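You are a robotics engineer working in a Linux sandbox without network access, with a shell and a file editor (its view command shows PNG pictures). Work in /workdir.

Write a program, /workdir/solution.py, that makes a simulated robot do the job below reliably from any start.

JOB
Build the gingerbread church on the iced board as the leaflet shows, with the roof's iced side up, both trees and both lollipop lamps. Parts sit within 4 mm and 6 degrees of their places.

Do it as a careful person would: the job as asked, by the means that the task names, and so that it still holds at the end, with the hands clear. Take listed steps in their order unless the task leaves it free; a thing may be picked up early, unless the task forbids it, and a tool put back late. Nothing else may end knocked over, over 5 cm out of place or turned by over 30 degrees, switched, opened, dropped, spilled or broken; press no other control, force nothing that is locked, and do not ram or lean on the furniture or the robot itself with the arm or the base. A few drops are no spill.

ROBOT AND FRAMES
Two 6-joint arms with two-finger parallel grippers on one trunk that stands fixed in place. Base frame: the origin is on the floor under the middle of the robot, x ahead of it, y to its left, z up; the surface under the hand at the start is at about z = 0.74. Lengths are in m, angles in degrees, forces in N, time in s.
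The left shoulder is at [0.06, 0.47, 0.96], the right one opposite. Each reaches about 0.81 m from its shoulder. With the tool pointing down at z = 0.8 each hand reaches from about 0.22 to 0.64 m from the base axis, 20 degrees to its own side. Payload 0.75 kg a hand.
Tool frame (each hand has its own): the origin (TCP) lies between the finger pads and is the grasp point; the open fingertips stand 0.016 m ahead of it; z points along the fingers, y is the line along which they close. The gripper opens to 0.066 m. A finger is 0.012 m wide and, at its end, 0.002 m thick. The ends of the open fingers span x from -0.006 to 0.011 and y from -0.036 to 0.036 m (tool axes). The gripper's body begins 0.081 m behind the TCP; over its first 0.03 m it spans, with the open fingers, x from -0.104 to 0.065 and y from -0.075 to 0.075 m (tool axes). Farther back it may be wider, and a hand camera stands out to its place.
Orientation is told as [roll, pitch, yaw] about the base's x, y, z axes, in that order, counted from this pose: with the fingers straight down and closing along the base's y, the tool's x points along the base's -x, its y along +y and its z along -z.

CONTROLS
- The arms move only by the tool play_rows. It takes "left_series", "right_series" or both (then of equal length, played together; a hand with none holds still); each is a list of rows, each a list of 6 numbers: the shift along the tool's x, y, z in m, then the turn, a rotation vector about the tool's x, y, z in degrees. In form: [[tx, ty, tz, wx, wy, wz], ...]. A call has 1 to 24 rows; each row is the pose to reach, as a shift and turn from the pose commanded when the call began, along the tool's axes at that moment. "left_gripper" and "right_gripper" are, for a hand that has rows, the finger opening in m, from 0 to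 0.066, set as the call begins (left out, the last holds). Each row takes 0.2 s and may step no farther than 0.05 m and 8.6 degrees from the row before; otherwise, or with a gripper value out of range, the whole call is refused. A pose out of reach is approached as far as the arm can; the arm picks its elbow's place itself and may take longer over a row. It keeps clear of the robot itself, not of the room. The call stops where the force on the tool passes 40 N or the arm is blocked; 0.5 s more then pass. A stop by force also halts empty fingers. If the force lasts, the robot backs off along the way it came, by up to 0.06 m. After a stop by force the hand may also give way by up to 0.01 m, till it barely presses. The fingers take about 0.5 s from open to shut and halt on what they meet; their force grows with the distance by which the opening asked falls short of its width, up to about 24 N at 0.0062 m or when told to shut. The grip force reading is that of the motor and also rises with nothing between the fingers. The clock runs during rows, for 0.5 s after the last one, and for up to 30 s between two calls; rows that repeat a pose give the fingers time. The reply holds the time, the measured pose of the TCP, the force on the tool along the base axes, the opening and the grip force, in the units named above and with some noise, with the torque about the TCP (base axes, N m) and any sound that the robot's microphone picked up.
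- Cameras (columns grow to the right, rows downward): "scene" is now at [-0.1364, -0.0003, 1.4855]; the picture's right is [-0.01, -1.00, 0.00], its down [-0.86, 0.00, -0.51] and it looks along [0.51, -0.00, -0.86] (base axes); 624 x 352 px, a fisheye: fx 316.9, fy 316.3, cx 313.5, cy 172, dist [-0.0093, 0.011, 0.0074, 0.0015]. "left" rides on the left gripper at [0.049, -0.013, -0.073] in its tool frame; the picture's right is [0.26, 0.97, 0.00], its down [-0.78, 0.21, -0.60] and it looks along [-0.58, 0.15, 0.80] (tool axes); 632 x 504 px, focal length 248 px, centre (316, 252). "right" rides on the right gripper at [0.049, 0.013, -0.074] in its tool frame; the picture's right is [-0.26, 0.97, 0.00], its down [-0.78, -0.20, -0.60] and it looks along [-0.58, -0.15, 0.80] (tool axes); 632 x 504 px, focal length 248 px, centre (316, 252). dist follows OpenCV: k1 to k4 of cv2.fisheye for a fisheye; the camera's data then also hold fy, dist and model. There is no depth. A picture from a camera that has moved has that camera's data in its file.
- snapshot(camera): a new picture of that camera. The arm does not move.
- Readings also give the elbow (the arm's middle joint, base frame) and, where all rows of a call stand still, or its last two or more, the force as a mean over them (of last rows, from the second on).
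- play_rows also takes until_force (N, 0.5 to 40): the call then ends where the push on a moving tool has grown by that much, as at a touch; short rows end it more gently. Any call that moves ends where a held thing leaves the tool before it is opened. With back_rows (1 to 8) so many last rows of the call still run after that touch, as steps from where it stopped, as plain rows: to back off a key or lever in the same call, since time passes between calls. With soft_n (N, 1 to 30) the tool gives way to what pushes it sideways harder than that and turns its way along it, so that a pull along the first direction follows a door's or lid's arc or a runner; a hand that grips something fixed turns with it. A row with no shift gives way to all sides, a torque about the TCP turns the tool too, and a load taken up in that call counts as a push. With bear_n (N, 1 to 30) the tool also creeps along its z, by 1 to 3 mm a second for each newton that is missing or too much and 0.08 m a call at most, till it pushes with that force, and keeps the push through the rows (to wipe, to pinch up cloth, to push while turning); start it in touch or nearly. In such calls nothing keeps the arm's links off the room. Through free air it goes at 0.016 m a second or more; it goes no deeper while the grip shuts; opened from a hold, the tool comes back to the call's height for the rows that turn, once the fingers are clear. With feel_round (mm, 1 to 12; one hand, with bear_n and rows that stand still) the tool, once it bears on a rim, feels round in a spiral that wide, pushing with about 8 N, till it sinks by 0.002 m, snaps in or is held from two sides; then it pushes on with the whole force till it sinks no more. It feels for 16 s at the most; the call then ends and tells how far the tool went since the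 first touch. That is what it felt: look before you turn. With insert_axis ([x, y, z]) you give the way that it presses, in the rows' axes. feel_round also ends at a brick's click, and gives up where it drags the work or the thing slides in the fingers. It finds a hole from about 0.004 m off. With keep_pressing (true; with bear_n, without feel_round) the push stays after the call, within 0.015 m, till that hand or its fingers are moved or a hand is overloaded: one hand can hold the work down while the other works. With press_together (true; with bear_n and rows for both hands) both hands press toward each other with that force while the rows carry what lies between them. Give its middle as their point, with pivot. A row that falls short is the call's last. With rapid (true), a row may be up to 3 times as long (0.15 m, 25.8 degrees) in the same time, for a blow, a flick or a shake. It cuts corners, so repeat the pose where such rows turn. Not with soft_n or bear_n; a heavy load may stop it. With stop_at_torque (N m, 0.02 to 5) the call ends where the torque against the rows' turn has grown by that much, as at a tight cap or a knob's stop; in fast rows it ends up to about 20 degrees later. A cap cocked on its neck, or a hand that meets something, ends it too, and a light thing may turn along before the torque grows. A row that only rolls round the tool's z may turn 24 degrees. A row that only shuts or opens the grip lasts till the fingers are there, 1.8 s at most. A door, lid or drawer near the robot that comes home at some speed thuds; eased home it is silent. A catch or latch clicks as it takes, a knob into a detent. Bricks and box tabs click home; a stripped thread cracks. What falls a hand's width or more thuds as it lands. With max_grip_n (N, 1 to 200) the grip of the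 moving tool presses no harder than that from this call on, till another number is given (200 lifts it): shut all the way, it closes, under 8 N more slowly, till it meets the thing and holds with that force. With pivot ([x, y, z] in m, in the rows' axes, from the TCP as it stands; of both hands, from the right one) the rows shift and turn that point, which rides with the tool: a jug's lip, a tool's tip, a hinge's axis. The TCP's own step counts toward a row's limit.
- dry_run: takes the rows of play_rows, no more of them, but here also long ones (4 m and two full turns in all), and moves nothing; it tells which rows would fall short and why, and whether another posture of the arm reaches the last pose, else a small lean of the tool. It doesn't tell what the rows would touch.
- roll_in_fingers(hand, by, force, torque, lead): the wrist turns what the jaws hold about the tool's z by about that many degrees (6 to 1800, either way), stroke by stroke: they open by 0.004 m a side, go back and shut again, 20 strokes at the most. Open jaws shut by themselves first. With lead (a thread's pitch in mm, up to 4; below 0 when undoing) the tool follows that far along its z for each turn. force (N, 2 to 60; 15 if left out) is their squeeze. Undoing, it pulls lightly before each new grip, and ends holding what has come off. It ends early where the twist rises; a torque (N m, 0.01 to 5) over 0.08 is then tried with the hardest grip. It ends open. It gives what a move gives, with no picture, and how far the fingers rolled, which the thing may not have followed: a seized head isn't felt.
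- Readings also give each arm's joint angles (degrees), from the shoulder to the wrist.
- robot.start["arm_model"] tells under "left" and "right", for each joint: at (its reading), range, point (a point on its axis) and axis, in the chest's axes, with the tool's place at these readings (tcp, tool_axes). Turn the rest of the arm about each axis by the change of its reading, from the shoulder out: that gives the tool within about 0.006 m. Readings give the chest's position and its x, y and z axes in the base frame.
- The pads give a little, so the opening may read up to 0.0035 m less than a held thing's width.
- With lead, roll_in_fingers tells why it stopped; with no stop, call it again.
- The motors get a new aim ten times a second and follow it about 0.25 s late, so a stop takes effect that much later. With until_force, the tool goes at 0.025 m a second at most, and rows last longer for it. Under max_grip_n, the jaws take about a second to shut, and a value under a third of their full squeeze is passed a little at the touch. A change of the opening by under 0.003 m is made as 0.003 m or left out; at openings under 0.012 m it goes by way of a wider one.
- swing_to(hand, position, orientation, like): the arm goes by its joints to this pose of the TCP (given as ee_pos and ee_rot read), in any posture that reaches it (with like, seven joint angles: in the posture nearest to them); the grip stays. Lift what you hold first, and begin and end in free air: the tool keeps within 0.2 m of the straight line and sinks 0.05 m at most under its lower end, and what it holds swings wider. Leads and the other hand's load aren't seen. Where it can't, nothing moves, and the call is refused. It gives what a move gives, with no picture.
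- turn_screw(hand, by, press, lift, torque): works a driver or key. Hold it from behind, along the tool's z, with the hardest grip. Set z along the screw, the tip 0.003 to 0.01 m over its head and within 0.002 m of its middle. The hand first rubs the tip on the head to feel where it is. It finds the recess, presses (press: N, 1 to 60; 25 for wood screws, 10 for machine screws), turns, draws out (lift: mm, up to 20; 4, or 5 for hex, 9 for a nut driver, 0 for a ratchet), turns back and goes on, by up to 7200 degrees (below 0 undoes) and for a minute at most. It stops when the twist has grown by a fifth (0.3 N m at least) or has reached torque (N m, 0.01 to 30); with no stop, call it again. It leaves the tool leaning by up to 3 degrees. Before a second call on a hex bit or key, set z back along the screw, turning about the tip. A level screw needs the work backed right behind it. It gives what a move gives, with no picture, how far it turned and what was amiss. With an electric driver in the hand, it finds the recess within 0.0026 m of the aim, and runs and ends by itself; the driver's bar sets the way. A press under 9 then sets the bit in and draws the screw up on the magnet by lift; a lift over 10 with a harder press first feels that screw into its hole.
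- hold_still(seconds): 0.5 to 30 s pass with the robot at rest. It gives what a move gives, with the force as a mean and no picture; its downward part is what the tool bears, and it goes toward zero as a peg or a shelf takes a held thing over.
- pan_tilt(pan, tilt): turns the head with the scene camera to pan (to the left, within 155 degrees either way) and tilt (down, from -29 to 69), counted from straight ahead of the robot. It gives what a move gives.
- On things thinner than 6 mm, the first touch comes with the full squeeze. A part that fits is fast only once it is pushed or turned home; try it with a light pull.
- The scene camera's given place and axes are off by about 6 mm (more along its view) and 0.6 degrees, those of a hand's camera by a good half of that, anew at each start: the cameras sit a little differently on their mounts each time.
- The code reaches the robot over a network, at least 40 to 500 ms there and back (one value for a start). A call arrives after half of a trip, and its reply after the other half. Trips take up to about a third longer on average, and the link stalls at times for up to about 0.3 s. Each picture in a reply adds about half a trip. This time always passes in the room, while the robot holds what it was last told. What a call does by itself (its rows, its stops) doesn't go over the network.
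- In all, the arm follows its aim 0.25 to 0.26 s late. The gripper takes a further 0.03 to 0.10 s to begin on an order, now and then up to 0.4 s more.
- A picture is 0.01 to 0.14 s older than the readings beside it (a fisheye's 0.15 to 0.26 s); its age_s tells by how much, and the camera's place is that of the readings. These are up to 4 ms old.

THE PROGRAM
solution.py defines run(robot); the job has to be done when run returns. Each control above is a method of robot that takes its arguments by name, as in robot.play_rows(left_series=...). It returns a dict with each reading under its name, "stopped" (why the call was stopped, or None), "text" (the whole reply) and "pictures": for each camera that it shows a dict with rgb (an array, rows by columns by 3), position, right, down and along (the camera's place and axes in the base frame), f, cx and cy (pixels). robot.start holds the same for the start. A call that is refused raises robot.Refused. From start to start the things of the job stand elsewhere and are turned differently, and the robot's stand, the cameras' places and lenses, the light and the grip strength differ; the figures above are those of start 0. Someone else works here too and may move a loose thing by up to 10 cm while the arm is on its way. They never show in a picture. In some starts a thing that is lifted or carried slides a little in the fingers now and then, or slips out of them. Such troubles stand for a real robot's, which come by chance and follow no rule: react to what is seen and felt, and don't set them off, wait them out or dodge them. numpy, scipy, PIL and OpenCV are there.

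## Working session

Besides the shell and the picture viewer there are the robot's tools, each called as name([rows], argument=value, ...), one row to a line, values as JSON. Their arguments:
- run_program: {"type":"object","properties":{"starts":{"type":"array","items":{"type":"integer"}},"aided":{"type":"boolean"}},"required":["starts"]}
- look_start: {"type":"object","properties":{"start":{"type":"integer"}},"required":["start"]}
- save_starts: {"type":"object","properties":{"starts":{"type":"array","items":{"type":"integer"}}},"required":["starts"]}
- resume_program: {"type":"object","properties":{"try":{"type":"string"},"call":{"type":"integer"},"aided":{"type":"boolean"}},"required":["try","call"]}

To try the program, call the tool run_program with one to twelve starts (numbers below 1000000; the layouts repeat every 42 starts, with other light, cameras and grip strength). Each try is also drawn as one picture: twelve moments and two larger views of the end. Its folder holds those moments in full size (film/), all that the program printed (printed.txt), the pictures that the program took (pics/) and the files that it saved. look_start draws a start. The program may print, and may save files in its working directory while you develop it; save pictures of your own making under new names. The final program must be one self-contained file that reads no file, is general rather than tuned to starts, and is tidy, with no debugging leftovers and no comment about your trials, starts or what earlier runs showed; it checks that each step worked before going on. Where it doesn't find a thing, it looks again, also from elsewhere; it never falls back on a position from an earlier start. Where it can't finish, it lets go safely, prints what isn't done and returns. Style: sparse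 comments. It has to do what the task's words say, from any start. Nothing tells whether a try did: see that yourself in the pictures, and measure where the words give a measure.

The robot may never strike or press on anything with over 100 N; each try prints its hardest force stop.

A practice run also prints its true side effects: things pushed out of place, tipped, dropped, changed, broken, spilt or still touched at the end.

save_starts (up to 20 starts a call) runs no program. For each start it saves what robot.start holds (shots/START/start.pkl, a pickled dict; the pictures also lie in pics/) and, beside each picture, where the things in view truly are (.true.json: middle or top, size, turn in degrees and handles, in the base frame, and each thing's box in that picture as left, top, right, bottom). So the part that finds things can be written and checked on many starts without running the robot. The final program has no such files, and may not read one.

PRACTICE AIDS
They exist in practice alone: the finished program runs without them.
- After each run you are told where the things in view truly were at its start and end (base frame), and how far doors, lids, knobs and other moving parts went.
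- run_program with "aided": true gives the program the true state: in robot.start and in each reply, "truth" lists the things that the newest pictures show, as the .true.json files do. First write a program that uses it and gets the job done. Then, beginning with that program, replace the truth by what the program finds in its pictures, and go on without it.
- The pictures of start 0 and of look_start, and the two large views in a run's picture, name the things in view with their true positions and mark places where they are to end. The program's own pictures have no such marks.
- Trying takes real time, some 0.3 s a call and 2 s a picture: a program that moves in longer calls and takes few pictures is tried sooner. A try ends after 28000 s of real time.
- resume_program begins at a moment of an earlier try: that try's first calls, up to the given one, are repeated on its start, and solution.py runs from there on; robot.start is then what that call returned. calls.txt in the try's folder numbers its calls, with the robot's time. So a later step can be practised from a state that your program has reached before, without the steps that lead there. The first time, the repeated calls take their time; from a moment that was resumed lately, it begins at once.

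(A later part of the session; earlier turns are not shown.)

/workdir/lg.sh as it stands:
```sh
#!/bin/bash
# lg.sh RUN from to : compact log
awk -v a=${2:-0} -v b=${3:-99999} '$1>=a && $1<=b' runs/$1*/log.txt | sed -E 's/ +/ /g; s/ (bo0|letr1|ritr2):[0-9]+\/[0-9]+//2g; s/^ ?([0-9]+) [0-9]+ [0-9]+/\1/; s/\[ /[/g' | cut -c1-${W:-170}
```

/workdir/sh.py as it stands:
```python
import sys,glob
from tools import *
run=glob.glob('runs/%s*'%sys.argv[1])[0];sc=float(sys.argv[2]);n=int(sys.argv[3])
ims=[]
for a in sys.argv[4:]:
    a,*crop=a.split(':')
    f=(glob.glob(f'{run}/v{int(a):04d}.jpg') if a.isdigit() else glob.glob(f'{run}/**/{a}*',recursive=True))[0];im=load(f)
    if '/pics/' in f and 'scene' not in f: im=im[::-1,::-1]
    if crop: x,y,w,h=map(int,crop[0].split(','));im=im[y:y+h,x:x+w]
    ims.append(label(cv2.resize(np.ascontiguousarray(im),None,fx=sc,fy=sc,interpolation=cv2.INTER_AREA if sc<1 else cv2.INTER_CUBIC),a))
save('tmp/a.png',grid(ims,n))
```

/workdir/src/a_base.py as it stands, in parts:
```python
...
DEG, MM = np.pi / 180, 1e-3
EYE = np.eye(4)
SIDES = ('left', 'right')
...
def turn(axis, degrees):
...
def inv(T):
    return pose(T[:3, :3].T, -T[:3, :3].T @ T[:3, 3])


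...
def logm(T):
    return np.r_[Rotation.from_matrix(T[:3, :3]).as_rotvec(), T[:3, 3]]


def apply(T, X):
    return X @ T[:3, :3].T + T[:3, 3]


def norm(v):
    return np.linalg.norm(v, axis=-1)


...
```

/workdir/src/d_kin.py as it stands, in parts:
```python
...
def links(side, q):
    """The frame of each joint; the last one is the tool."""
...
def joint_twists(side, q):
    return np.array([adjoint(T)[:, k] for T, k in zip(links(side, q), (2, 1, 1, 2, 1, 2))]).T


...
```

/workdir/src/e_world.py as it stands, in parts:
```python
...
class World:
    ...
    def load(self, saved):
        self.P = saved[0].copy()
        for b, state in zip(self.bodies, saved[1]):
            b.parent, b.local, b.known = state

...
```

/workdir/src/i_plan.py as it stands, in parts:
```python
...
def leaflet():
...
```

```bash
cd /workdir && ./lg.sh 025 49 201 | grep -v " line " | W=150 cut -c1-150; cat tmp/a2.txt
```

```text
49 draw_board_near [410.03 52.69 750.07] -82.4 (14.1s)
49 checkpoint 49
49 ===== 0 gable
49 plan l [3. 0. 99.] dir [0. -0. -1.] release [0.0 0.0 0.0 mm -0.0 0.0 180.0 deg] 
51 look l letr1:71/167 nawa3:79/111 nawa4:81/124 ga5:82/218 ga6:83/247 
52 grip l 22 -> 22.1 
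55 grip l 0 -> 4.5 
55 take gable [1.4 -0.0 1.8 mm 0.0 -0.1 0.0 deg] (4.2s)
56 plan l [2. 0. 97.] dir [0. -0. -1.] release [0.0 0.0 0.0 mm -0.0 -0.0 180.0 deg] 
59 look l bo0:61/348 ga5:66/129 lotrha14:81/17 ca19:64/69 
61 look r bo0:57/545 ga5:79/262 lotrha14:79/66 ca19:69/127 
61 uncertainty 0.78 
61 measure_held gable in hand [1.3 -0.1 97.9 mm 0.7 179.8 0.6 deg] true-est [-3.65 -3.91 0.02] (5.7s)
65 look r bo0:55/534 ga5:71/299 lotrha14:78/65 ca19:65/132 
66 look l bo0:62/354 ga5:52/127 lotrha14:74/19 ca19:59/50 
70 grip l 15 -> 15.5 
72 look r bo0:59/549 ga5:80/279 lotrha14:78/59 ca19:67/135 
73 look l bo0:63/381 ga5:81/166 lotrha14:78/61 ca19:63/40 
73 placed 0 gable [0.7 0.1 -0.4 mm -0.0 0.1 0.3 deg] true-est [-3.91 -3.74 0.33]
76 checkpoint 76
76 ===== 1 gable
76 plan l [-49. 0. 56.] dir [0.26 -0. -0.97] > r [-1. 0. 100.] dir [-0.97 0. -0.26] release [0.0 0.0 0.0 mm -0.0 -0.0 -180.0 deg] 
78 look l letr1:65/141 nawa4:80/126 ga6:73/232 ropa8:67/42 
79 grip l 22 -> 22.1 
82 grip l 0 -> 4.7 
82 take gable [-0.3 0.0 0.2 mm 0.0 -0.1 -0.0 deg] 
83 plan l [-48. 0. 56.] dir [0.26 -0. -0.97] > r [-1. 0. 100.] dir [-0.97 0. -0.26] release [0.0 0.0 0.0 mm -0.0 -0.0 -180.0 deg] 
87 look r ga5:79/154 ga6:67/272 ca19:77/145 
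87 uncertainty 4.25 
89 look r ga6:74/236 
89 uncertainty 4.23 
91 look r ga6:75/276 ca19:81/112 
91 uncertainty 4.21 
91 measure_held gable in hand [-49.6 -0.1 57.2 mm 0.0 164.3 -0.7 deg] true-est [-4.47 -2.51 0.75] (8.3s)
93 look r ga6:52/168 
94 grip r 22 -> 22.1 
97 grip r 0 -> 2.9 
97 take gable [-0.3 0.0 0.4 mm -0.0 -0.1 0.0 deg] (6.7s)
99 grip l 22 -> 22.0 
101 plan r [-2. -0. 100.] dir [-0.97 0. -0.26] release [0.0 0.0 0.0 mm -0.0 0.0 180.0 deg] 
105 look r ritr2:71/125 nawa3:86/20 ga6:55/123 lotowa10:78/329 lotowa11:70/354 uptowa12:73/67 
107 look l bo0:64/496 nawa3:79/299 nawa4:83/103 ga5:77/138 ga6:78/232 caca9:59/77 
107 uncertainty 0.71 
107 measure_held gable in hand [-0.8 0.2 101.0 mm 142.0 -1.6 -110.3 deg] true-est [-5.73 -3.41 0.81] (5.5s)
111 look l bo0:60/497 nawa3:79/293 nawa4:83/100 ga5:78/145 ga6:69/239 caca9:53/69 
112 look r ritr2:71/128 ga5:79/46 ga6:52/132 lotowa10:76/317 lotowa11:73/356 uptowa12:74/93 lotrha14:75/14 
116 grip r 15 -> 14.6 
118 look l bo0:61/511 nawa3:80/304 nawa4:84/101 ga5:81/149 ga6:77/292 caca9:52/70 
119 look r ritr2:72/134 ga5:82/113 ga6:61/177 lotowa10:77/288 lotowa11:76/259 uptowa12:74/228 lotrha14:80/114 
119 placed 1 gable [-0.6 -0.5 -0.2 mm -1.0 0.3 0.6 deg] true-est [-5.42 -4.03 0.6 ]
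122 checkpoint 122
122 ===== 2 nave wall
122 plan l [2. -0. 53.] dir [0.26 0. -0.97] release [0.0 0.0 0.0 mm 0.0 -0.0 -0.0 deg] 
125 look l bo0:74/167 nawa3:75/254 nawa4:82/119 caca9:71/105 
126 grip l 22 -> 22.1 
129 grip l 0 -> 4.3 
129 take nave wall [-0.6 0.0 0.2 mm -0.0 -0.1 -0.0 deg] (5.4s)
130 plan l [1. -0. 53.] dir [0.26 0. -0.97] release [0.0 0.0 0.0 mm -0.0 0.0 -0.0 deg] 
134 look l bo0:62/156 nawa3:76/111 ga6:67/210 ca19:73/64 
137 look r bo0:59/46 nawa3:77/285 ga5:76/206 ga6:62/162 
137 uncertainty 0.73 
137 measure_held nave wall in hand [0.9 -0.0 52.5 mm -178.1 0.7 -23.7 deg] true-est [-4.71 -4.36 0.55] (6.7s)
144 grip l 15 -> 15.5 
146 look r bo0:53/43 nawa3:69/113 ga5:75/129 ga6:5/151 
147 look l bo0:60/247 nawa3:59/181 ga5:83/34 ga6:31/305 caca9:67/75 
147 placed 2 nave wall [1.1 0.9 -0.1 mm 0.7 0.3 -0.9 deg] true-est [-3.95 -4.55 0.21]
150 checkpoint 150
150 ===== 3 nave wall
150 plan l [8. -0. 55.] dir [0.26 0. -0.97] release [0.0 0.0 0.0 mm 0.0 0.0 0.0 deg] 
152 look l letr1:59/379 nawa4:77/186 
153 grip l 22 -> 21.6 
156 grip l 0 -> 4.0 
156 take nave wall [-0.6 -0.0 -1.0 mm 0.0 -0.3 0.0 deg] 
157 plan l [8. -0. 56.] dir [0.26 0. -0.96] release [0.0 0.0 0.0 mm 0.0 0.0 0.0 deg] 
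160 look l bo0:65/206 nawa3:65/153 nawa4:57/80 ga5:77/41 ga6:54/122 
164 look r bo0:66/405 nawa3:55/56 nawa4:73/244 ga5:72/145 ga6:56/86 ca19:77/168 
164 uncertainty 2.02 
168 look r bo0:62/177 nawa3:59/125 nawa4:69/181 ga5:70/122 ga6:69/279 
168 uncertainty 0.52 
168 measure_held nave wall in hand [7.5 0.2 56.2 mm 0.0 164.4 -0.7 deg] true-est [-4.47 -3.62 -0.2 ] (20.7s)
175 grip l 15 -> 14.8 
177 look r bo0:66/143 nawa3:60/128 nawa4:62/111 ga5:72/91 ga6:63/248 
178 look l bo0:64/253 nawa3:79/134 nawa4:38/142 ga5:44/145 ga6:48/42 lotrha14:73/54 lotrha15:74/66 
178 placed 3 nave wall [0.9 0.3 -0.4 mm 0.2 -0.0 -0.5 deg] true-est [-4.48 -3.88 0.54]
182 look l bo0:68/511 nawa3:78/113 nawa4:69/190 ga5:76/184 ga6:69/69 
182 uncertainty 0.92 
183 confirm nave wall True true-est [-4.46 -3.88 0.52] 
183 checkpoint 183
183 ===== 1 gable
183 plan r [2. -0. 97.] dir [0.26 -0. -0.97] release [0.0 0.0 0.0 mm 0.0 -0.0 0.0 deg] 
185 look r bo0:54/91 nawa3:76/155 nawa4:74/123 ga5:80/97 ga6:23/129 uptowa12:81/28 lotrha14:81/150 lotrha15:82/157 ca19:70/132 
185 FAILED in close_on the gable is not where it was
185 FAILED in take the gable is not where it was
185 FAILED in carry the gable is not where it was
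188 look r bo0:60/359 nawa3:76/141 nawa4:66/209 ga5:82/83 ga6:58/190 lotowa10:75/53 lotowa11:81/244 uptowa12:78/39 lotrha14:76/123 lotrha15:81/164 ca1
188 uncertainty 0.61 
189 confirm gable True true-est [-4.97 -3.69 1.05] (4.3s)
189 checkpoint 189
189 ===== 1 gable
189 plan r [2. -0. 97.] dir [0.26 -0. -0.97] release [0.0 0.0 0.0 mm 0.0 -0.0 0.0 deg] 
191 look r bo0:52/93 nawa3:77/151 nawa4:75/128 ga5:79/97 ga6:25/132 uptowa12:80/30 lotrha14:81/148 lotrha15:81/154 ca19:70/132 
191 FAILED in close_on the gable is not where it was
191 FAILED in take the gable is not where it was
191 FAILED in carry the gable is not where it was
194 look r bo0:62/224 nawa3:74/143 nawa4:54/150 ga5:81/159 ga6:70/183 lotowa10:85/103 lotrha14:79/53 lotrha15:75/95 uptrha16:72/139 ca19:82/180 
194 uncertainty 0.62 
195 confirm gable True true-est [-4.86 -3.7 0.99] 
195 checkpoint 195
195 ===== 1 gable
195 plan r [2. -0. 97.] dir [0.26 -0. -0.97] release [0.0 0.0 0.0 mm 0.0 -0.0 0.0 deg] 
197 look r bo0:46/88 nawa3:75/148 nawa4:73/116 ga5:75/85 ga6:27/124 uptowa12:82/28 lotrha14:80/150 lotrha15:82/160 ca19:69/129 
197 FAILED in close_on the gable is not where it was
197 FAILED in take the gable is not where it was
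197 FAILED in carry the gable is not where it was
200 look r bo0:60/158 nawa3:74/146 nawa4:56/153 ga5:81/154 ga6:69/194 lotowa10:74/22 lotowa11:79/136 uptowa12:83/17 lotrha14:75/63 lotrha15:80/136 ca1
200 uncertainty 0.59 
201 confirm gable True true-est [-4.84 -3.73 1.01] 
201 Traceback (most recent call last):
201 end [array([-1.37, 0.49, -0.7 , 4.87, 0.13, 0.02]), array([0.87, 0.11, -0.15, -0.91, -2.53, -7.75])]
1 17 lollipop [333. 364. 754.] [ 1.  -0.2  0.1] goal [283. 232. 750.] ['l', 'r', 'l'] pick [241   0]->[7 0] place [143   7]->[36  0]
3 16 lollipop [266. 219. 746.] [-0.3 -0.9  0.1] goal [283.  81. 750.] ['l', 'r', 'l'] pick [249  15]->[1 0] place [143 128]->[23 20]
3 16 lollipop [343. 222. 746.] [ 0.2 -1.   0.1] goal [283.  81. 750.] no way to carry the lollipop pick [238   0]->[0 0] place [143 128]->[23 20]
5 16 lollipop [290. 323. 754.] [-0.6 -0.8  0.1] goal [429.  90. 750.] no way to carry the lollipop pick [253   0]->[0 0] place [145 100]->[30  4]
5 16 lollipop [248. 335. 782.] [0. 0. 1.] goal [429.  90. 750.] ['l'] pick [131   0]->[37  0] place [145 100]->[30  4]
6 16 lollipop [317. 171. 746.] [ 0.7 -0.7  0.1] goal [364.  91. 750.] no way to carry the lollipop pick [233  36]->[0 0] place [144 115]->[43 26]
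6 16 lollipop [382. 335. 754.] [-1.  -0.1  0.1] goal [364.  91. 750.] ['l'] pick [253   0]->[25  0] place [144 115]->[43 26]
10 16 lollipop [322. 318. 746.] [-0.5 -0.8  0.1] goal [312. 190. 750.] no way to carry the lollipop pick [253   0]->[0 0] place [145  52]->[27  4]
10 16 lollipop [289. 292. 754.] [-0.2  1.   0.1] goal [312. 190. 750.] ['l', 'r'] pick [253   0]->[2 0] place [145  52]->[27  4]
14 16 lollipop [362. 123. 746.] [-1.  -0.2  0.1] goal [282.  25. 750.] no way to carry the lollipop pick [241  96]->[0 0] place [145 143]->[16 20]
14 16 lollipop [365. 180. 782.] [0. 0. 1.] goal [282.  25. 750.] ['l'] pick [143  30]->[42  0] place [145 143]->[16 20]
15 17 lollipop [307. 314. 754.] [-1.  -0.3  0.1] goal [285. 187. 750.] ['l', 'r', 'l'] pick [253   0]->[10  0] place [143  77]->[36  1]
17 17 lollipop [247. 407. 754.] [0.9 0.4 0.1] goal [276. 333. 750.] no way to carry the lollipop pick [253   0]->[0 0] place [137   0]->[36  0]
20 17 lollipop [286. 363. 754.] [ 1.  -0.3  0.1] goal [264.  47. 750.] ['l', 'r'] pick [249   0]->[4 0] place [141 139]->[20 41]
21 16 lollipop [293. 314. 754.] [-0.9 -0.3  0.1] goal [283. 181. 750.] ['l', 'r', 'l'] pick [253   0]->[2 0] place [141  87]->[23 11]
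21 16 lollipop [315. 330. 782.] [0. 0. 1.] goal [283. 181. 750.] ['l'] pick [139   0]->[42  0] place [141  87]->[23 11]
24 16 lollipop [291. 242. 754.] [0.7 0.7 0.1] goal [283. 131. 750.] ['l', 'r'] pick [253   0]->[7 0] place [145 116]->[23 15]
24 16 lollipop [394. 281. 754.] [0.8 0.6 0.1] goal [283. 131. 750.] ['l'] pick [243   0]->[19  0] place [145 116]->[23 15]
28 17 lollipop [347. 222. 746.] [ 0.  -1.   0.1] goal [280. 139. 750.] no way to carry the lollipop pick [241   0]->[0 0] place [143 107]->[36  6]
29 16 lollipop [417. 210. 754.] [0.9 0.5 0.1] goal [321.  79. 750.] no way to carry the lollipop pick [241   0]->[0 0] place [145 124]->[35 20]
29 16 lollipop [415. 230. 782.] [0. 0. 1.] goal [321.  79. 750.] ['l'] pick [143   0]->[42  0] place [145 124]->[35 20]
18 15 lower tree half [ 379. -141.  779.] [0. 0. 1.] goal [248. 191. 750.] ['r', 'l', 'r', 'l'] pick [  8 207]->[ 0 70] place [204   8]->[20  0]
19 15 lower tree half [ 396. -129.  779.] [0. 0. 1.] goal [248. 179. 750.] ['r', 'l', 'r', 'l'] pick [  8 213]->[ 0 70] place [201  12]->[20  0]
32 15 lower tree half [ 380. -136.  779.] [0. 0. 1.] goal [255. 160. 750.] ['r', 'l', 'r', 'l'] pick [  8 209]->[ 0 71] place [196  12]->[20  0]
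```

```bash
cd /workdir && cat > st.py <<'E'
"""st.py RUN ids..: placed parts' offsets in checkpoints"""
from dev import *
G=leaflet()
for f in sorted(glob.glob('runs/%s*/state*.pkl'%sys.argv[1])):
    S=pickle.load(open(f,'rb'))
    if len(sys.argv)>2 and str(S['n']) not in sys.argv[2:]: continue
    print(S['n'],S['parts'])
    for k,(par,loc,known) in enumerate(S['bodies']):
        if par==8 and known:
            best=min(((logm(inv(g.at)@loc@s),i) for i,g in enumerate(G) for s in (EYE,turn('z',180))),key=lambda d:norm(d[0][3:])+.03*norm(d[0][:3]))
            sd=np.sqrt(np.diag(S['P'])[6*k:6*k+6])
            print('  ',k,G[best[1]].kind,best[0][3:]*1e3,best[0][:3]/DEG,'sd',sd[3:]*1e3,sd[:3]/DEG)
E
python3 st.py 025 122 150 183; python3 sh.py 025 0.62 2 146 147 185 182
```

```text
122 [13, 14, None, None, None, None, None, None, None, None, None, None, None, None, None, None, None, None, None, None]
   13 gable [ 0.7   0.01 -0.24] [0.02 0.08 0.26] sd [0.16 0.18 0.17] [0.13 0.14 0.09]
   14 gable [-0.57 -0.55 -0.22] [-0.99  0.35  0.61] sd [0.28 0.25 0.26] [0.2  0.2  0.13]
150 [13, 14, 11, None, None, None, None, None, None, None, None, None, None, None, None, None, None, None, None, None]
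   11 nave wall [ 1.05  0.91 -0.1 ] [ 0.71  0.3  -0.93] sd [0.5  0.37 0.35] [0.35 0.59 0.17]
   13 gable [ 0.59 -0.15 -0.31] [0.23 0.08 0.14] sd [0.29 0.33 0.26] [0.28 0.24 0.3 ]
   14 gable [-1.81 -1.61 -2.08] [-1.06  1.86  1.75] sd [0.82 0.74 0.57] [0.55 0.51 0.47]
183 [13, None, 11, 12, None, None, None, None, None, None, None, None, None, None, None, None, None, None, None, None]
   11 nave wall [ 0.94  1.35 -0.3 ] [ 1.06 -0.02 -0.78] sd [0.19 0.19 0.2 ] [0.18 0.17 0.11]
   12 nave wall [ 0.96  0.37 -0.39] [ 0.28 -0.04 -0.52] sd [0.33 0.24 0.32] [0.24 0.31 0.16]
   13 gable [ 0.72 -0.55 -0.47] [-0.01 -0.05  0.06] sd [0.27 0.3  0.28] [0.27 0.23 0.22]
   14 gable [-0.6   1.27 -0.59] [4.92 0.26 0.94] sd [0.23 0.29 0.24] [0.29 0.19 0.21]
```

View /workdir/tmp/a.png

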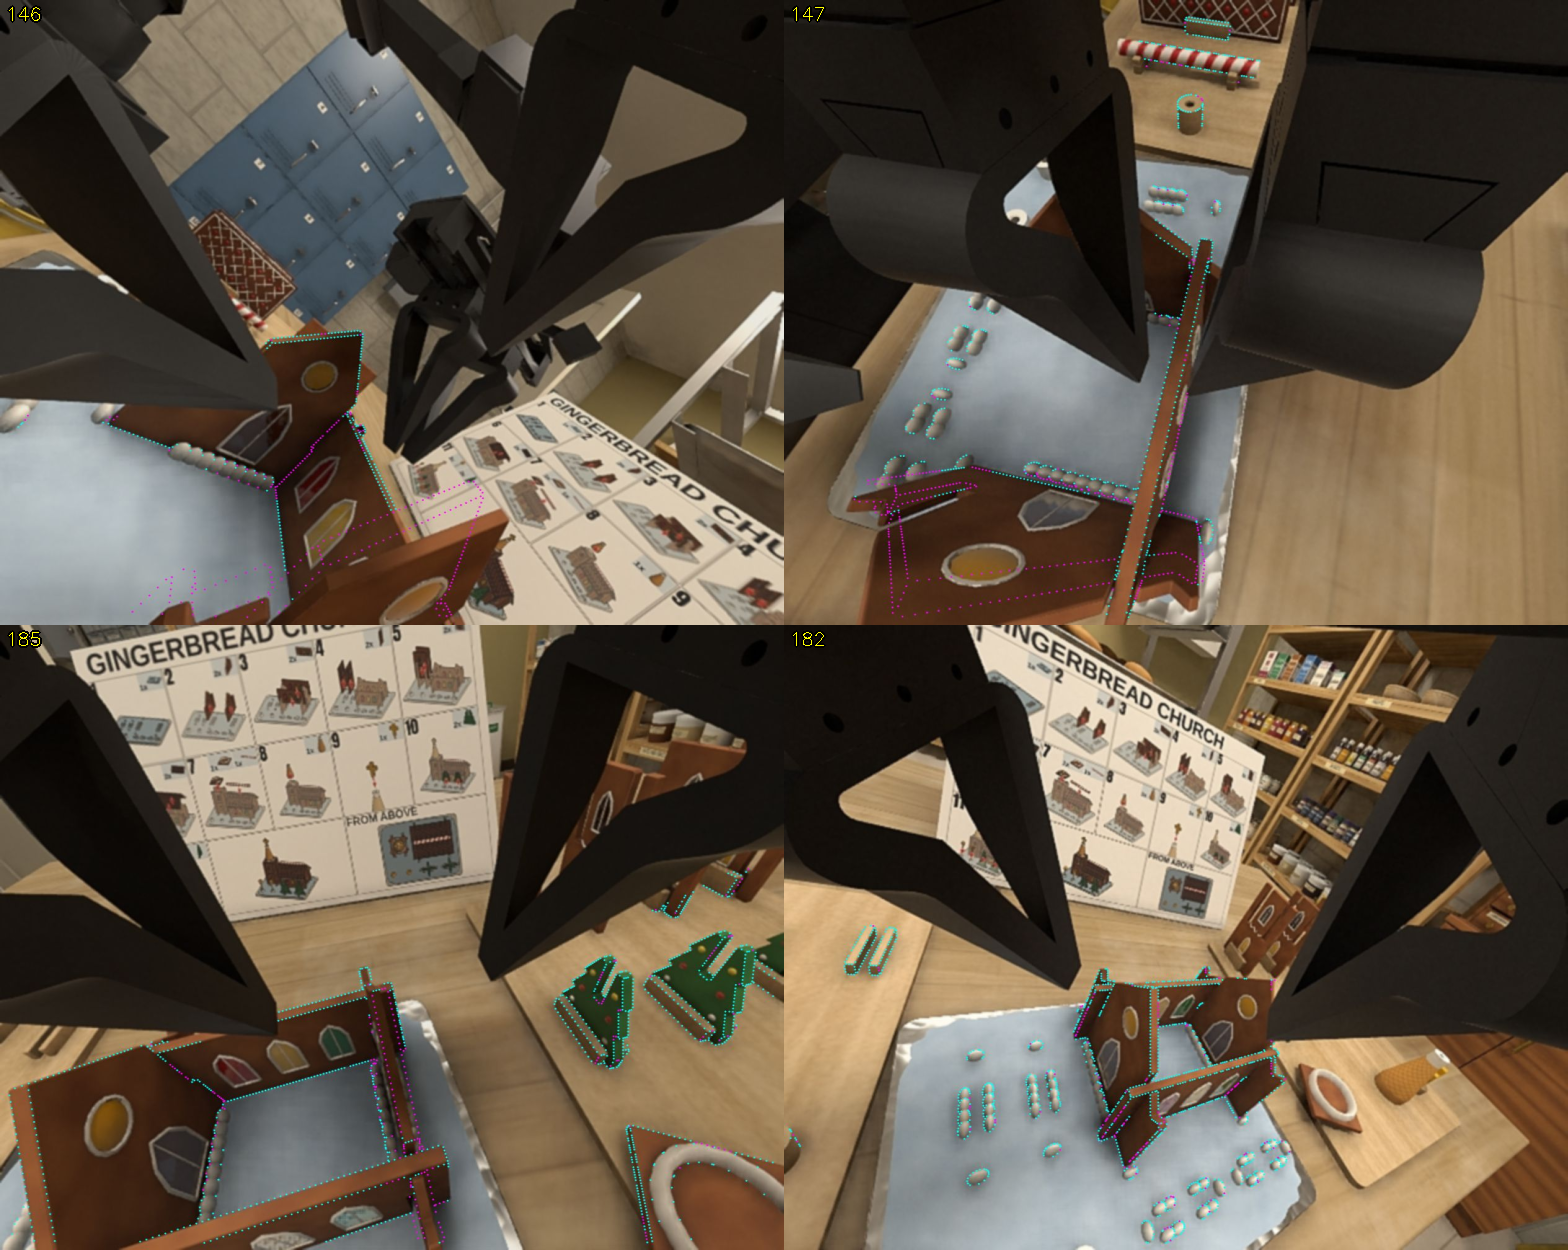

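```bash
cd /workdir && W=200 ./lg.sh 025 56 178 | grep " line \|====" 
```

```text
56 line l off [-2.4 0.2 -7.0 mm 0.1 0.8 0.2 deg] f [2.9 -0.1 -3.1] 
62 line l off [2.4 -0.6 1.0 mm -0.0 -0.3 0.1 deg] f [0.6 -0.4 2.3] part [0.9 2.9 12.0 mm 0.3 -0.1 0.1 deg] 
63 line l off [-1.2 -3.0 5.3 mm -0.3 -0.5 -0.3 deg] f [3.9 -3.3 10. ] part [3.4 -0.7 3.4 mm 0.5 -0.4 -0.3 deg] 
64 line l off [-0.1 -0.1 -3.2 mm 0.1 -0.1 -0.0 deg] f [-0.9 0.7 -3.6] part [-0.1 0.1 7.8 mm 0.1 0.1 -0.0 deg] 
67 line l off [1.3 2.5 0.6 mm 0.2 -0.1 0.4 deg] f [-7.9 7.8 -0.5] part [-2.6 1.9 11.6 mm 0.1 0.2 0.4 deg] 
68 line l off [0.8 0.2 1.4 mm -0.2 -0.2 0.4 deg] f [1.8 -1.5 5.9] part [0.3 1.0 -0.6 mm 0.1 -0.3 0.4 deg] 
71 line l off [0.1 1.1 -1.9 mm 0.2 0.3 0.3 deg] f [-2.1 0.9 -2.1] 
76 ===== 1 gable
80 line l off [0.8 -1.0 -0.1 mm -0.3 -0.3 0.3 deg] f [-3. 0.6 1.2] 
81 line l off [-0.6 -0.3 -0.5 mm 0.1 0.2 -0.2 deg] f [-4.1 0.4 1.5] 
83 line l off [-1.7 -0.0 -3.1 mm 0.1 0.3 0.3 deg] f [-0.3 0.2 -4.1] 
95 line r off [-0.2 0.1 -5.7 mm -0.3 0.2 -0.1 deg] f [6.2 6.4 -0.6] 
96 line r off [-0.7 -0.1 -0.1 mm 0.3 -0.2 0.2 deg] f [-0.6 0. 1.2] 
100 line l off [0.5 -0.8 -1.3 mm -0.0 -0.1 0.2 deg] f [0.7 -6.6 -2.7] 
108 line r off [-0.2 1.7 2.0 mm 0.2 0.2 0.2 deg] f [-0.1 -2.3 2.3] part [-2.1 -0.2 13.0 mm -0.2 0.2 0.2 deg] 
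109 line r off [1.3 2.4 9.2 mm 0.7 -0.9 -0.1 deg] f [-2.9 -4.2 9. ] part [-3.3 3.4 7.2 mm 1.0 0.6 -0.1 deg] 
110 line r off [1.1 -2.0 -5.8 mm -0.1 0.2 -0.6 deg] f [3.7 5. -4.6] part [2.3 0.5 5.2 mm -0.2 -0.1 -0.6 deg] 
113 line r off [-0.7 -1.5 -4.9 mm -0.4 0.8 0.0 deg] f [3. 4.6 -4.5] part [1.9 -2.3 6.2 mm -0.8 -0.3 0.0 deg] 
114 line r off [-0.4 -0.6 1.1 mm -0.1 -0.0 0.0 deg] f [-2.2 -3.5 5.4] part [0.8 -0.4 -0.9 mm 0.0 -0.1 0.0 deg] 
117 line r off [0.4 -0.7 -2.8 mm 0.0 0.2 -0.3 deg] f [1.7 3.8 -3.8] 
122 ===== 2 nave wall
127 line l off [-1.3 0.4 -2.4 mm 0.3 0.4 -0.2 deg] f [-6.4 3.4 1.6] 
128 line l off [-1.1 -0.1 -0.4 mm -0.0 0.2 -0.2 deg] f [-5.9 2. 1.3] 
130 line l off [-2.0 -0.4 -7.1 mm 0.2 0.8 -0.2 deg] f [0.1 -0.5 -3.7] 
138 line l off [-0.7 0.1 -5.6 mm 0.4 0.4 -0.3 deg] f [8.7 -8.9 -0.9] part [-1.5 0.5 72.4 mm -0.3 0.4 1.0 deg] 
139 line l off [-0.4 1.1 -1.6 mm 0.2 -0.0 -0.1 deg] f [8.5 -7.6 -1.5] part [-2.1 0.9 58.4 mm 0.0 0.2 0.9 deg] 
140 line l off [-0.9 0.7 -0.4 mm -0.0 0.2 0.1 deg] f [-8.6 8.8 -0.4] part [-1.3 -0.2 43.6 mm -0.2 -0.0 0.9 deg] 
141 line l off [-0.0 -0.5 3.5 mm -0.5 -0.4 -0.2 deg] f [-3.7 2.7 1.3] part [0.7 0.7 28.5 mm 0.3 -0.6 0.2 deg] 
142 line l off [0.7 -0.3 3.3 mm -0.6 -0.5 -0.1 deg] f [-1.9 1.5 1.8] part [1.0 0.9 1.8 mm 0.4 -0.6 -0.1 deg] 
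145 line l off [-1.0 0.2 -2.1 mm 0.3 0.0 0.1 deg] f [5.8 -5.3 -2.4] 
150 ===== 3 nave wall
154 line l off [-0.5 0.2 0.2 mm -0.1 0.2 0.2 deg] f [-5.8 3.3 1.4] 
155 line l off [-1.2 -0.2 0.8 mm -0.4 -0.2 0.1 deg] f [-5.8 1.2 1.5] 
157 line l off [-1.2 1.3 -3.8 mm 0.2 0.2 0.2 deg] f [0.1 0.2 -4. ] 
169 line l off [-0.6 1.2 -0.2 mm 0.0 -0.4 -0.2 deg] f [1.6 -1.2 2.2] part [2.4 0.3 77.8 mm 0.4 -0.0 0.1 deg] 
170 line l off [0.3 -0.3 1.5 mm 0.1 -0.3 0.2 deg] f [-0.4 -0.7 2.1] part [3.1 0.8 61.5 mm 0.3 0.0 0.4 deg] 
171 line l off [-0.7 0.0 -0.1 mm 0.0 -0.1 -0.0 deg] f [0.9 -2.2 1.6] part [1.9 -0.4 43.9 mm 0.1 0.0 0.1 deg] 
172 line l off [-1.1 -0.8 2.7 mm -0.1 -0.2 -0.1 deg] f [0.3 0.4 2. ] part [1.9 -0.9 27.7 mm 0.2 -0.1 -0.0 deg] 
173 line l off [0.5 -1.0 1.5 mm -0.3 -0.1 0.1 deg] f [-0.9 0.5 3.3] part [1.3 0.4 -0.0 mm 0.1 -0.3 0.1 deg] 
176 line l off [-0.2 -0.2 -2.2 mm 0.4 0.2 -0.1 deg] f [6.3 -7.7 -2.2] 
```

```bash
cd /workdir && cat > fr.py <<'E'
from dev import *
def feats(side,q):
    F=links(side,q);tw=joint_twists(side,q)
    pts=[apply(F[1],np.array([.03,0,.2])),apply(F[2],np.array([0,0,.17])),apply(F[5],np.array([-.0,0,-.11])),apply(F[5],np.array([-.1,0,-.11]))]
    out=np.zeros((6,4))
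    for k,(p,last) in enumerate(zip(pts,(1,2,5,5))):
        for j in range(last+1): out[j,k]=(np.cross(tw[:3,j],p)+tw[3:,j])[2]
    out[:,3]-=out[:,2]
    return out
def data(runs):
    D=[]
    for r in runs:
        for n,side,q0,path,cmd,q1,held in pickle.load(open(glob.glob('runs/%s*/moves.pkl'%r)[0],'rb')):
            P=np.r_[[q0],path];d=np.zeros(6);trav=np.zeros(6)
            for j in range(6):
                df=np.diff(P[:,j]);k=np.nonzero(abs(df)>.01*DEG)[0]
                if len(k):
                    d[j]=np.sign(df[k[-1]]);i=k[-1]
                    while i>0 and df[i-1]*d[j]>-.005*DEG: i-=1
                    trav[j]=(q1[j]-P[i,j])*d[j]
            D.append(dict(run=r,n=n,side=side,q=q1,d=d,trav=trav/DEG,lead=(cmd-q1)/DEG,err=(q1-path[-1])/DEG,f=feats(side,q1),held=held,rows=len(path),last=(P[-1]-P[max(len(P)-4,0)])/DEG))
    return D
if __name__=='__main__':
  D=data(sys.argv[1:])
  for side in SIDES:
    for j in range(6):
        S=[x for x in D if x['side']==side and x['trav'][j]>.3]
        y=np.array([x['lead'][j] for x in S]);d=np.array([x['d'][j] for x in S]);f=np.array([x['f'][j] for x in S]);e=np.array([x['err'][j] for x in S])
        g=f@[.8,.8,1.0,.15]
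        out=[]
        for A in (np.c_[d*0+1,d],np.c_[d*0+1,d,g],np.c_[d*0+1,d,g,d*abs(g)],np.c_[d*0+1,d,f,d*abs(g)]):
            c=np.linalg.lstsq(A,y,rcond=1e-4)[0];out.append('%.2f %s'%(np.std(y-A@c),c))
        print(side[0],j,len(S),'now %.2f'%np.sqrt(np.mean(e**2)),*out,sep=' | ')
E
python3 fr.py 024 025
```

```text
l | 0 | 59 | now 0.23 | 0.16 [0.02 0.33] | 0.16 [0.02 0.33 0.  ] | 0.16 [0.02 0.33 0.   0.  ] | 0.16 [0.02 0.33 0.   0.   0.   0.   0.  ]
l | 1 | 92 | now 0.43 | 0.39 [-1.1  0.5] | 0.25 [0.27 0.7  1.66] | 0.21 [-0.16 -0.02  1.26  0.82] | 0.21 [ 0.27 -0.06  0.49 -1.98  4.49  0.16  0.87]
l | 2 | 94 | now 0.41 | 0.33 [-0.48  0.31] | 0.33 [-0.39  0.31  0.23] | 0.33 [-0.38  0.27  0.24  0.1 ] | 0.33 [-0.27  0.27  0.    7.67 -3.47  0.04  0.12]
l | 3 | 56 | now 0.23 | 0.18 [-0.    0.12] | 0.16 [0.02 0.1  4.64] | 0.16 [0.02 0.06 4.27 2.8 ] | 0.16 [ 0.01  0.05 -0.   -0.    4.89  0.1   2.61]
l | 4 | 96 | now 0.33 | 0.28 [-0.04  0.1 ] | 0.28 [-0.01  0.1   2.92] | 0.27 [-0.01  0.15  3.65 -2.83] | 0.25 [ 0.02  0.1   0.    0.   11.27 -0.59 -2.93]
l | 5 | 69 | now 0.23 | 0.20 [0.01 0.26] | 0.20 [ 0.01  0.26 -0.24] | 0.20 [  0.01   0.28  -2.49 -12.86] | 0.20 [  0.01   0.28   0.    -0.     0.    -0.37 -12.86]
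r | 0 | 71 | now 0.18 | 0.12 [-0.01  0.36] | 0.12 [-0.01  0.36  0.  ] | 0.12 [-0.01  0.36  0.    0.  ] | 0.12 [-0.01  0.36  0.    0.    0.    0.    0.  ]
r | 1 | 74 | now 0.49 | 0.34 [-0.89  0.4 ] | 0.21 [0.45 0.69 1.82] | 0.18 [0.02 0.04 1.39 0.78] | 0.18 [ 0.39 -0.04 -0.71  0.5   3.1   0.17  0.88]
r | 2 | 75 | now 0.31 | 0.27 [-0.46  0.3 ] | 0.25 [0.35 0.3  1.97] | 0.25 [ 0.31  0.76  1.87 -1.13] | 0.25 [ 0.45  0.8   0.   -0.43  3.34  0.54 -1.24]
r | 3 | 78 | now 0.32 | 0.28 [0.04 0.23] | 0.22 [-0.02  0.16  6.19] | 0.22 [-0.02  0.15  6.09  0.36] | 0.22 [-0.04  0.15  0.    0.    6.16 -0.12  0.43]
r | 4 | 78 | now 0.27 | 0.21 [0.03 0.16] | 0.18 [0.02 0.14 3.23] | 0.18 [0.02 0.12 2.99 1.03] | 0.17 [-0.08  0.09 -0.   -0.    4.67 -0.99  1.28]
r | 5 | 77 | now 0.34 | 0.27 [-0.01  0.33] | 0.27 [-0.    0.33  2.53] | 0.27 [  0.     0.37   4.38 -10.31] | 0.27 [  0.     0.37   0.     0.    -0.     0.66 -10.31]
```

```bash
cd /workdir && cat > t6.py <<'E'
from fr import *
D=data(sys.argv[2:]);j=int(sys.argv[1])
for side in SIDES:
    S=[x for x in D if x['side']==side and x['trav'][j]>.3]
    y=np.array([x['lead'][j] for x in S]);d=np.array([x['d'][j] for x in S]);f=np.array([x['f'][j] for x in S]);g=f@[.8,.8,1.0,.15]
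    A=np.c_[d,g,d*abs(g)];c=np.linalg.lstsq(A,y,rcond=1e-4)[0];r=y-A@c
    print(side,c,np.median(abs(r))*1.48)
    for k in np.argsort(-abs(r))[:12]: x=S[k];print('  ',x['run'],x['n'],'r %.2f d %d g %.2f trav %.1f last %.2f rows %d'%(r[k],d[k],g[k],x['trav'][j],x['last'][j],x['rows']),x['held'])
E
python3 t6.py 2 024 025; python3 t6.py 4 024 025
```

```text
left [0.22 1.15 0.23] 0.25327785392963675
   024 96 r -1.32 d -1 g -0.43 trav 65.4 last -2.83 rows 29 gable
   025 138 r 1.13 d 1 g -0.44 trav 5.6 last 3.02 rows 5 nave wall
   025 133 r 0.90 d -1 g -0.44 trav 43.9 last 0.00 rows 52 nave wall
   025 62 r 0.61 d 1 g -0.42 trav 0.7 last 0.76 rows 5 gable
   025 176 r 0.59 d 1 g -0.44 trav 1.6 last 0.23 rows 10 None
   025 169 r -0.58 d 1 g -0.46 trav 1.5 last 0.30 rows 5 nave wall
   025 142 r -0.56 d 1 g -0.43 trav 1.3 last -0.02 rows 9 nave wall
   025 50 r 0.50 d -1 g -0.43 trav 30.2 last -4.07 rows 11 None
   025 40 r -0.50 d 1 g -0.38 trav 1.0 last 0.37 rows 5 None
   024 143 r -0.48 d -1 g -0.42 trav 3.3 last -0.82 rows 9 gable
   025 54 r -0.47 d 1 g -0.42 trav 2.2 last 0.29 rows 8 None
   024 144 r -0.46 d -1 g -0.42 trav 4.4 last -4.70 rows 2 gable
right [ 0.79  1.13 -1.2 ] 0.20024677456016746
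   025 167 r 0.64 d 1 g -0.42 trav 3.9 last 1.18 rows 66 None
   025 92 r 0.62 d 1 g -0.42 trav 5.4 last 3.28 rows 23 None
   024 88 r -0.60 d -1 g -0.43 trav 31.6 last -2.21 rows 19 None
   025 109 r 0.58 d -1 g -0.33 trav 0.7 last -0.10 rows 7 gable
   025 193 r -0.51 d -1 g -0.45 trav 17.6 last -2.17 rows 12 None
   024 146 r -0.50 d -1 g -0.39 trav 17.1 last -1.37 rows 17 None
   024 104 r -0.49 d 1 g -0.45 trav 1.5 last 0.06 rows 18 None
   025 199 r 0.45 d -1 g -0.46 trav 30.5 last -3.24 rows 13 None
   025 110 r 0.44 d 1 g -0.33 trav 0.5 last 0.82 rows 2 gable
   025 198 r -0.41 d 1 g -0.45 trav 30.5 last 2.56 rows 21 None
   025 76 r 0.38 d -1 g -0.45 trav 7.3 last -0.40 rows 22 None
   024 100 r -0.37 d -1 g -0.40 trav 13.9 last -3.89 rows 7 None
left [ 0.15  3.81 -2.89] 0.3033075609835401
   025 138 r -0.82 d -1 g -0.01 trav 4.2 last -2.27 rows 5 nave wall
   025 133 r -0.67 d 1 g -0.01 trav 27.6 last 0.00 rows 52 nave wall
   024 96 r 0.64 d -1 g 0.01 trav 2.5 last -0.07 rows 29 gable
   025 54 r 0.59 d -1 g -0.01 trav 4.0 last -0.73 rows 8 None
   025 154 r -0.54 d -1 g -0.03 trav 2.1 last -1.26 rows 5 None
   025 142 r 0.51 d -1 g -0.01 trav 3.2 last -0.39 rows 9 nave wall
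   025 169 r 0.47 d -1 g -0.03 trav 2.0 last -0.72 rows 5 nave wall
   025 19 r -0.47 d 1 g -0.04 trav 1.5 last 0.54 rows 5 None
   025 41 r -0.43 d -1 g 0.01 trav 1.9 last -0.68 rows 7 None
   025 139 r -0.43 d -1 g -0.01 trav 3.4 last -0.83 rows 7 nave wall
   024 15 r -0.43 d -1 g -0.03 trav 27.9 last -3.14 rows 13 None
   024 133 r 0.39 d -1 g -0.05 trav 59.8 last -4.07 rows 19 None
right [0.12 3.12 0.87] 0.20606301310836683
   024 25 r 0.46 d -1 g 0.01 trav 6.5 last -0.94 rows 10 None
   025 109 r -0.45 d 1 g 0.07 trav 1.3 last 0.22 rows 7 gable
   025 192 r 0.33 d 1 g -0.01 trav 30.5 last 2.19 rows 21 None
   024 69 r -0.33 d -1 g 0.03 trav 39.9 last -2.94 rows 18 None
   024 35 r 0.33 d 1 g -0.01 trav 17.6 last 1.23 rows 19 None
   024 31 r 0.32 d -1 g -0.03 trav 3.5 last -0.71 rows 8 None
   025 113 r 0.32 d 1 g 0.07 trav 0.4 last 0.49 rows 5 gable
   025 92 r -0.31 d -1 g 0.02 trav 6.2 last -3.56 rows 23 None
   025 90 r 0.30 d -1 g -0.02 trav 14.2 last -2.56 rows 9 None
   025 28 r 0.30 d -1 g -0.03 trav 63.3 last -4.08 rows 20 None
   024 116 r -0.25 d 1 g -0.01 trav 65.5 last 2.98 rows 27 None
   025 110 r -0.25 d -1 g 0.07 trav 0.6 last -0.87 rows 2 gable
```

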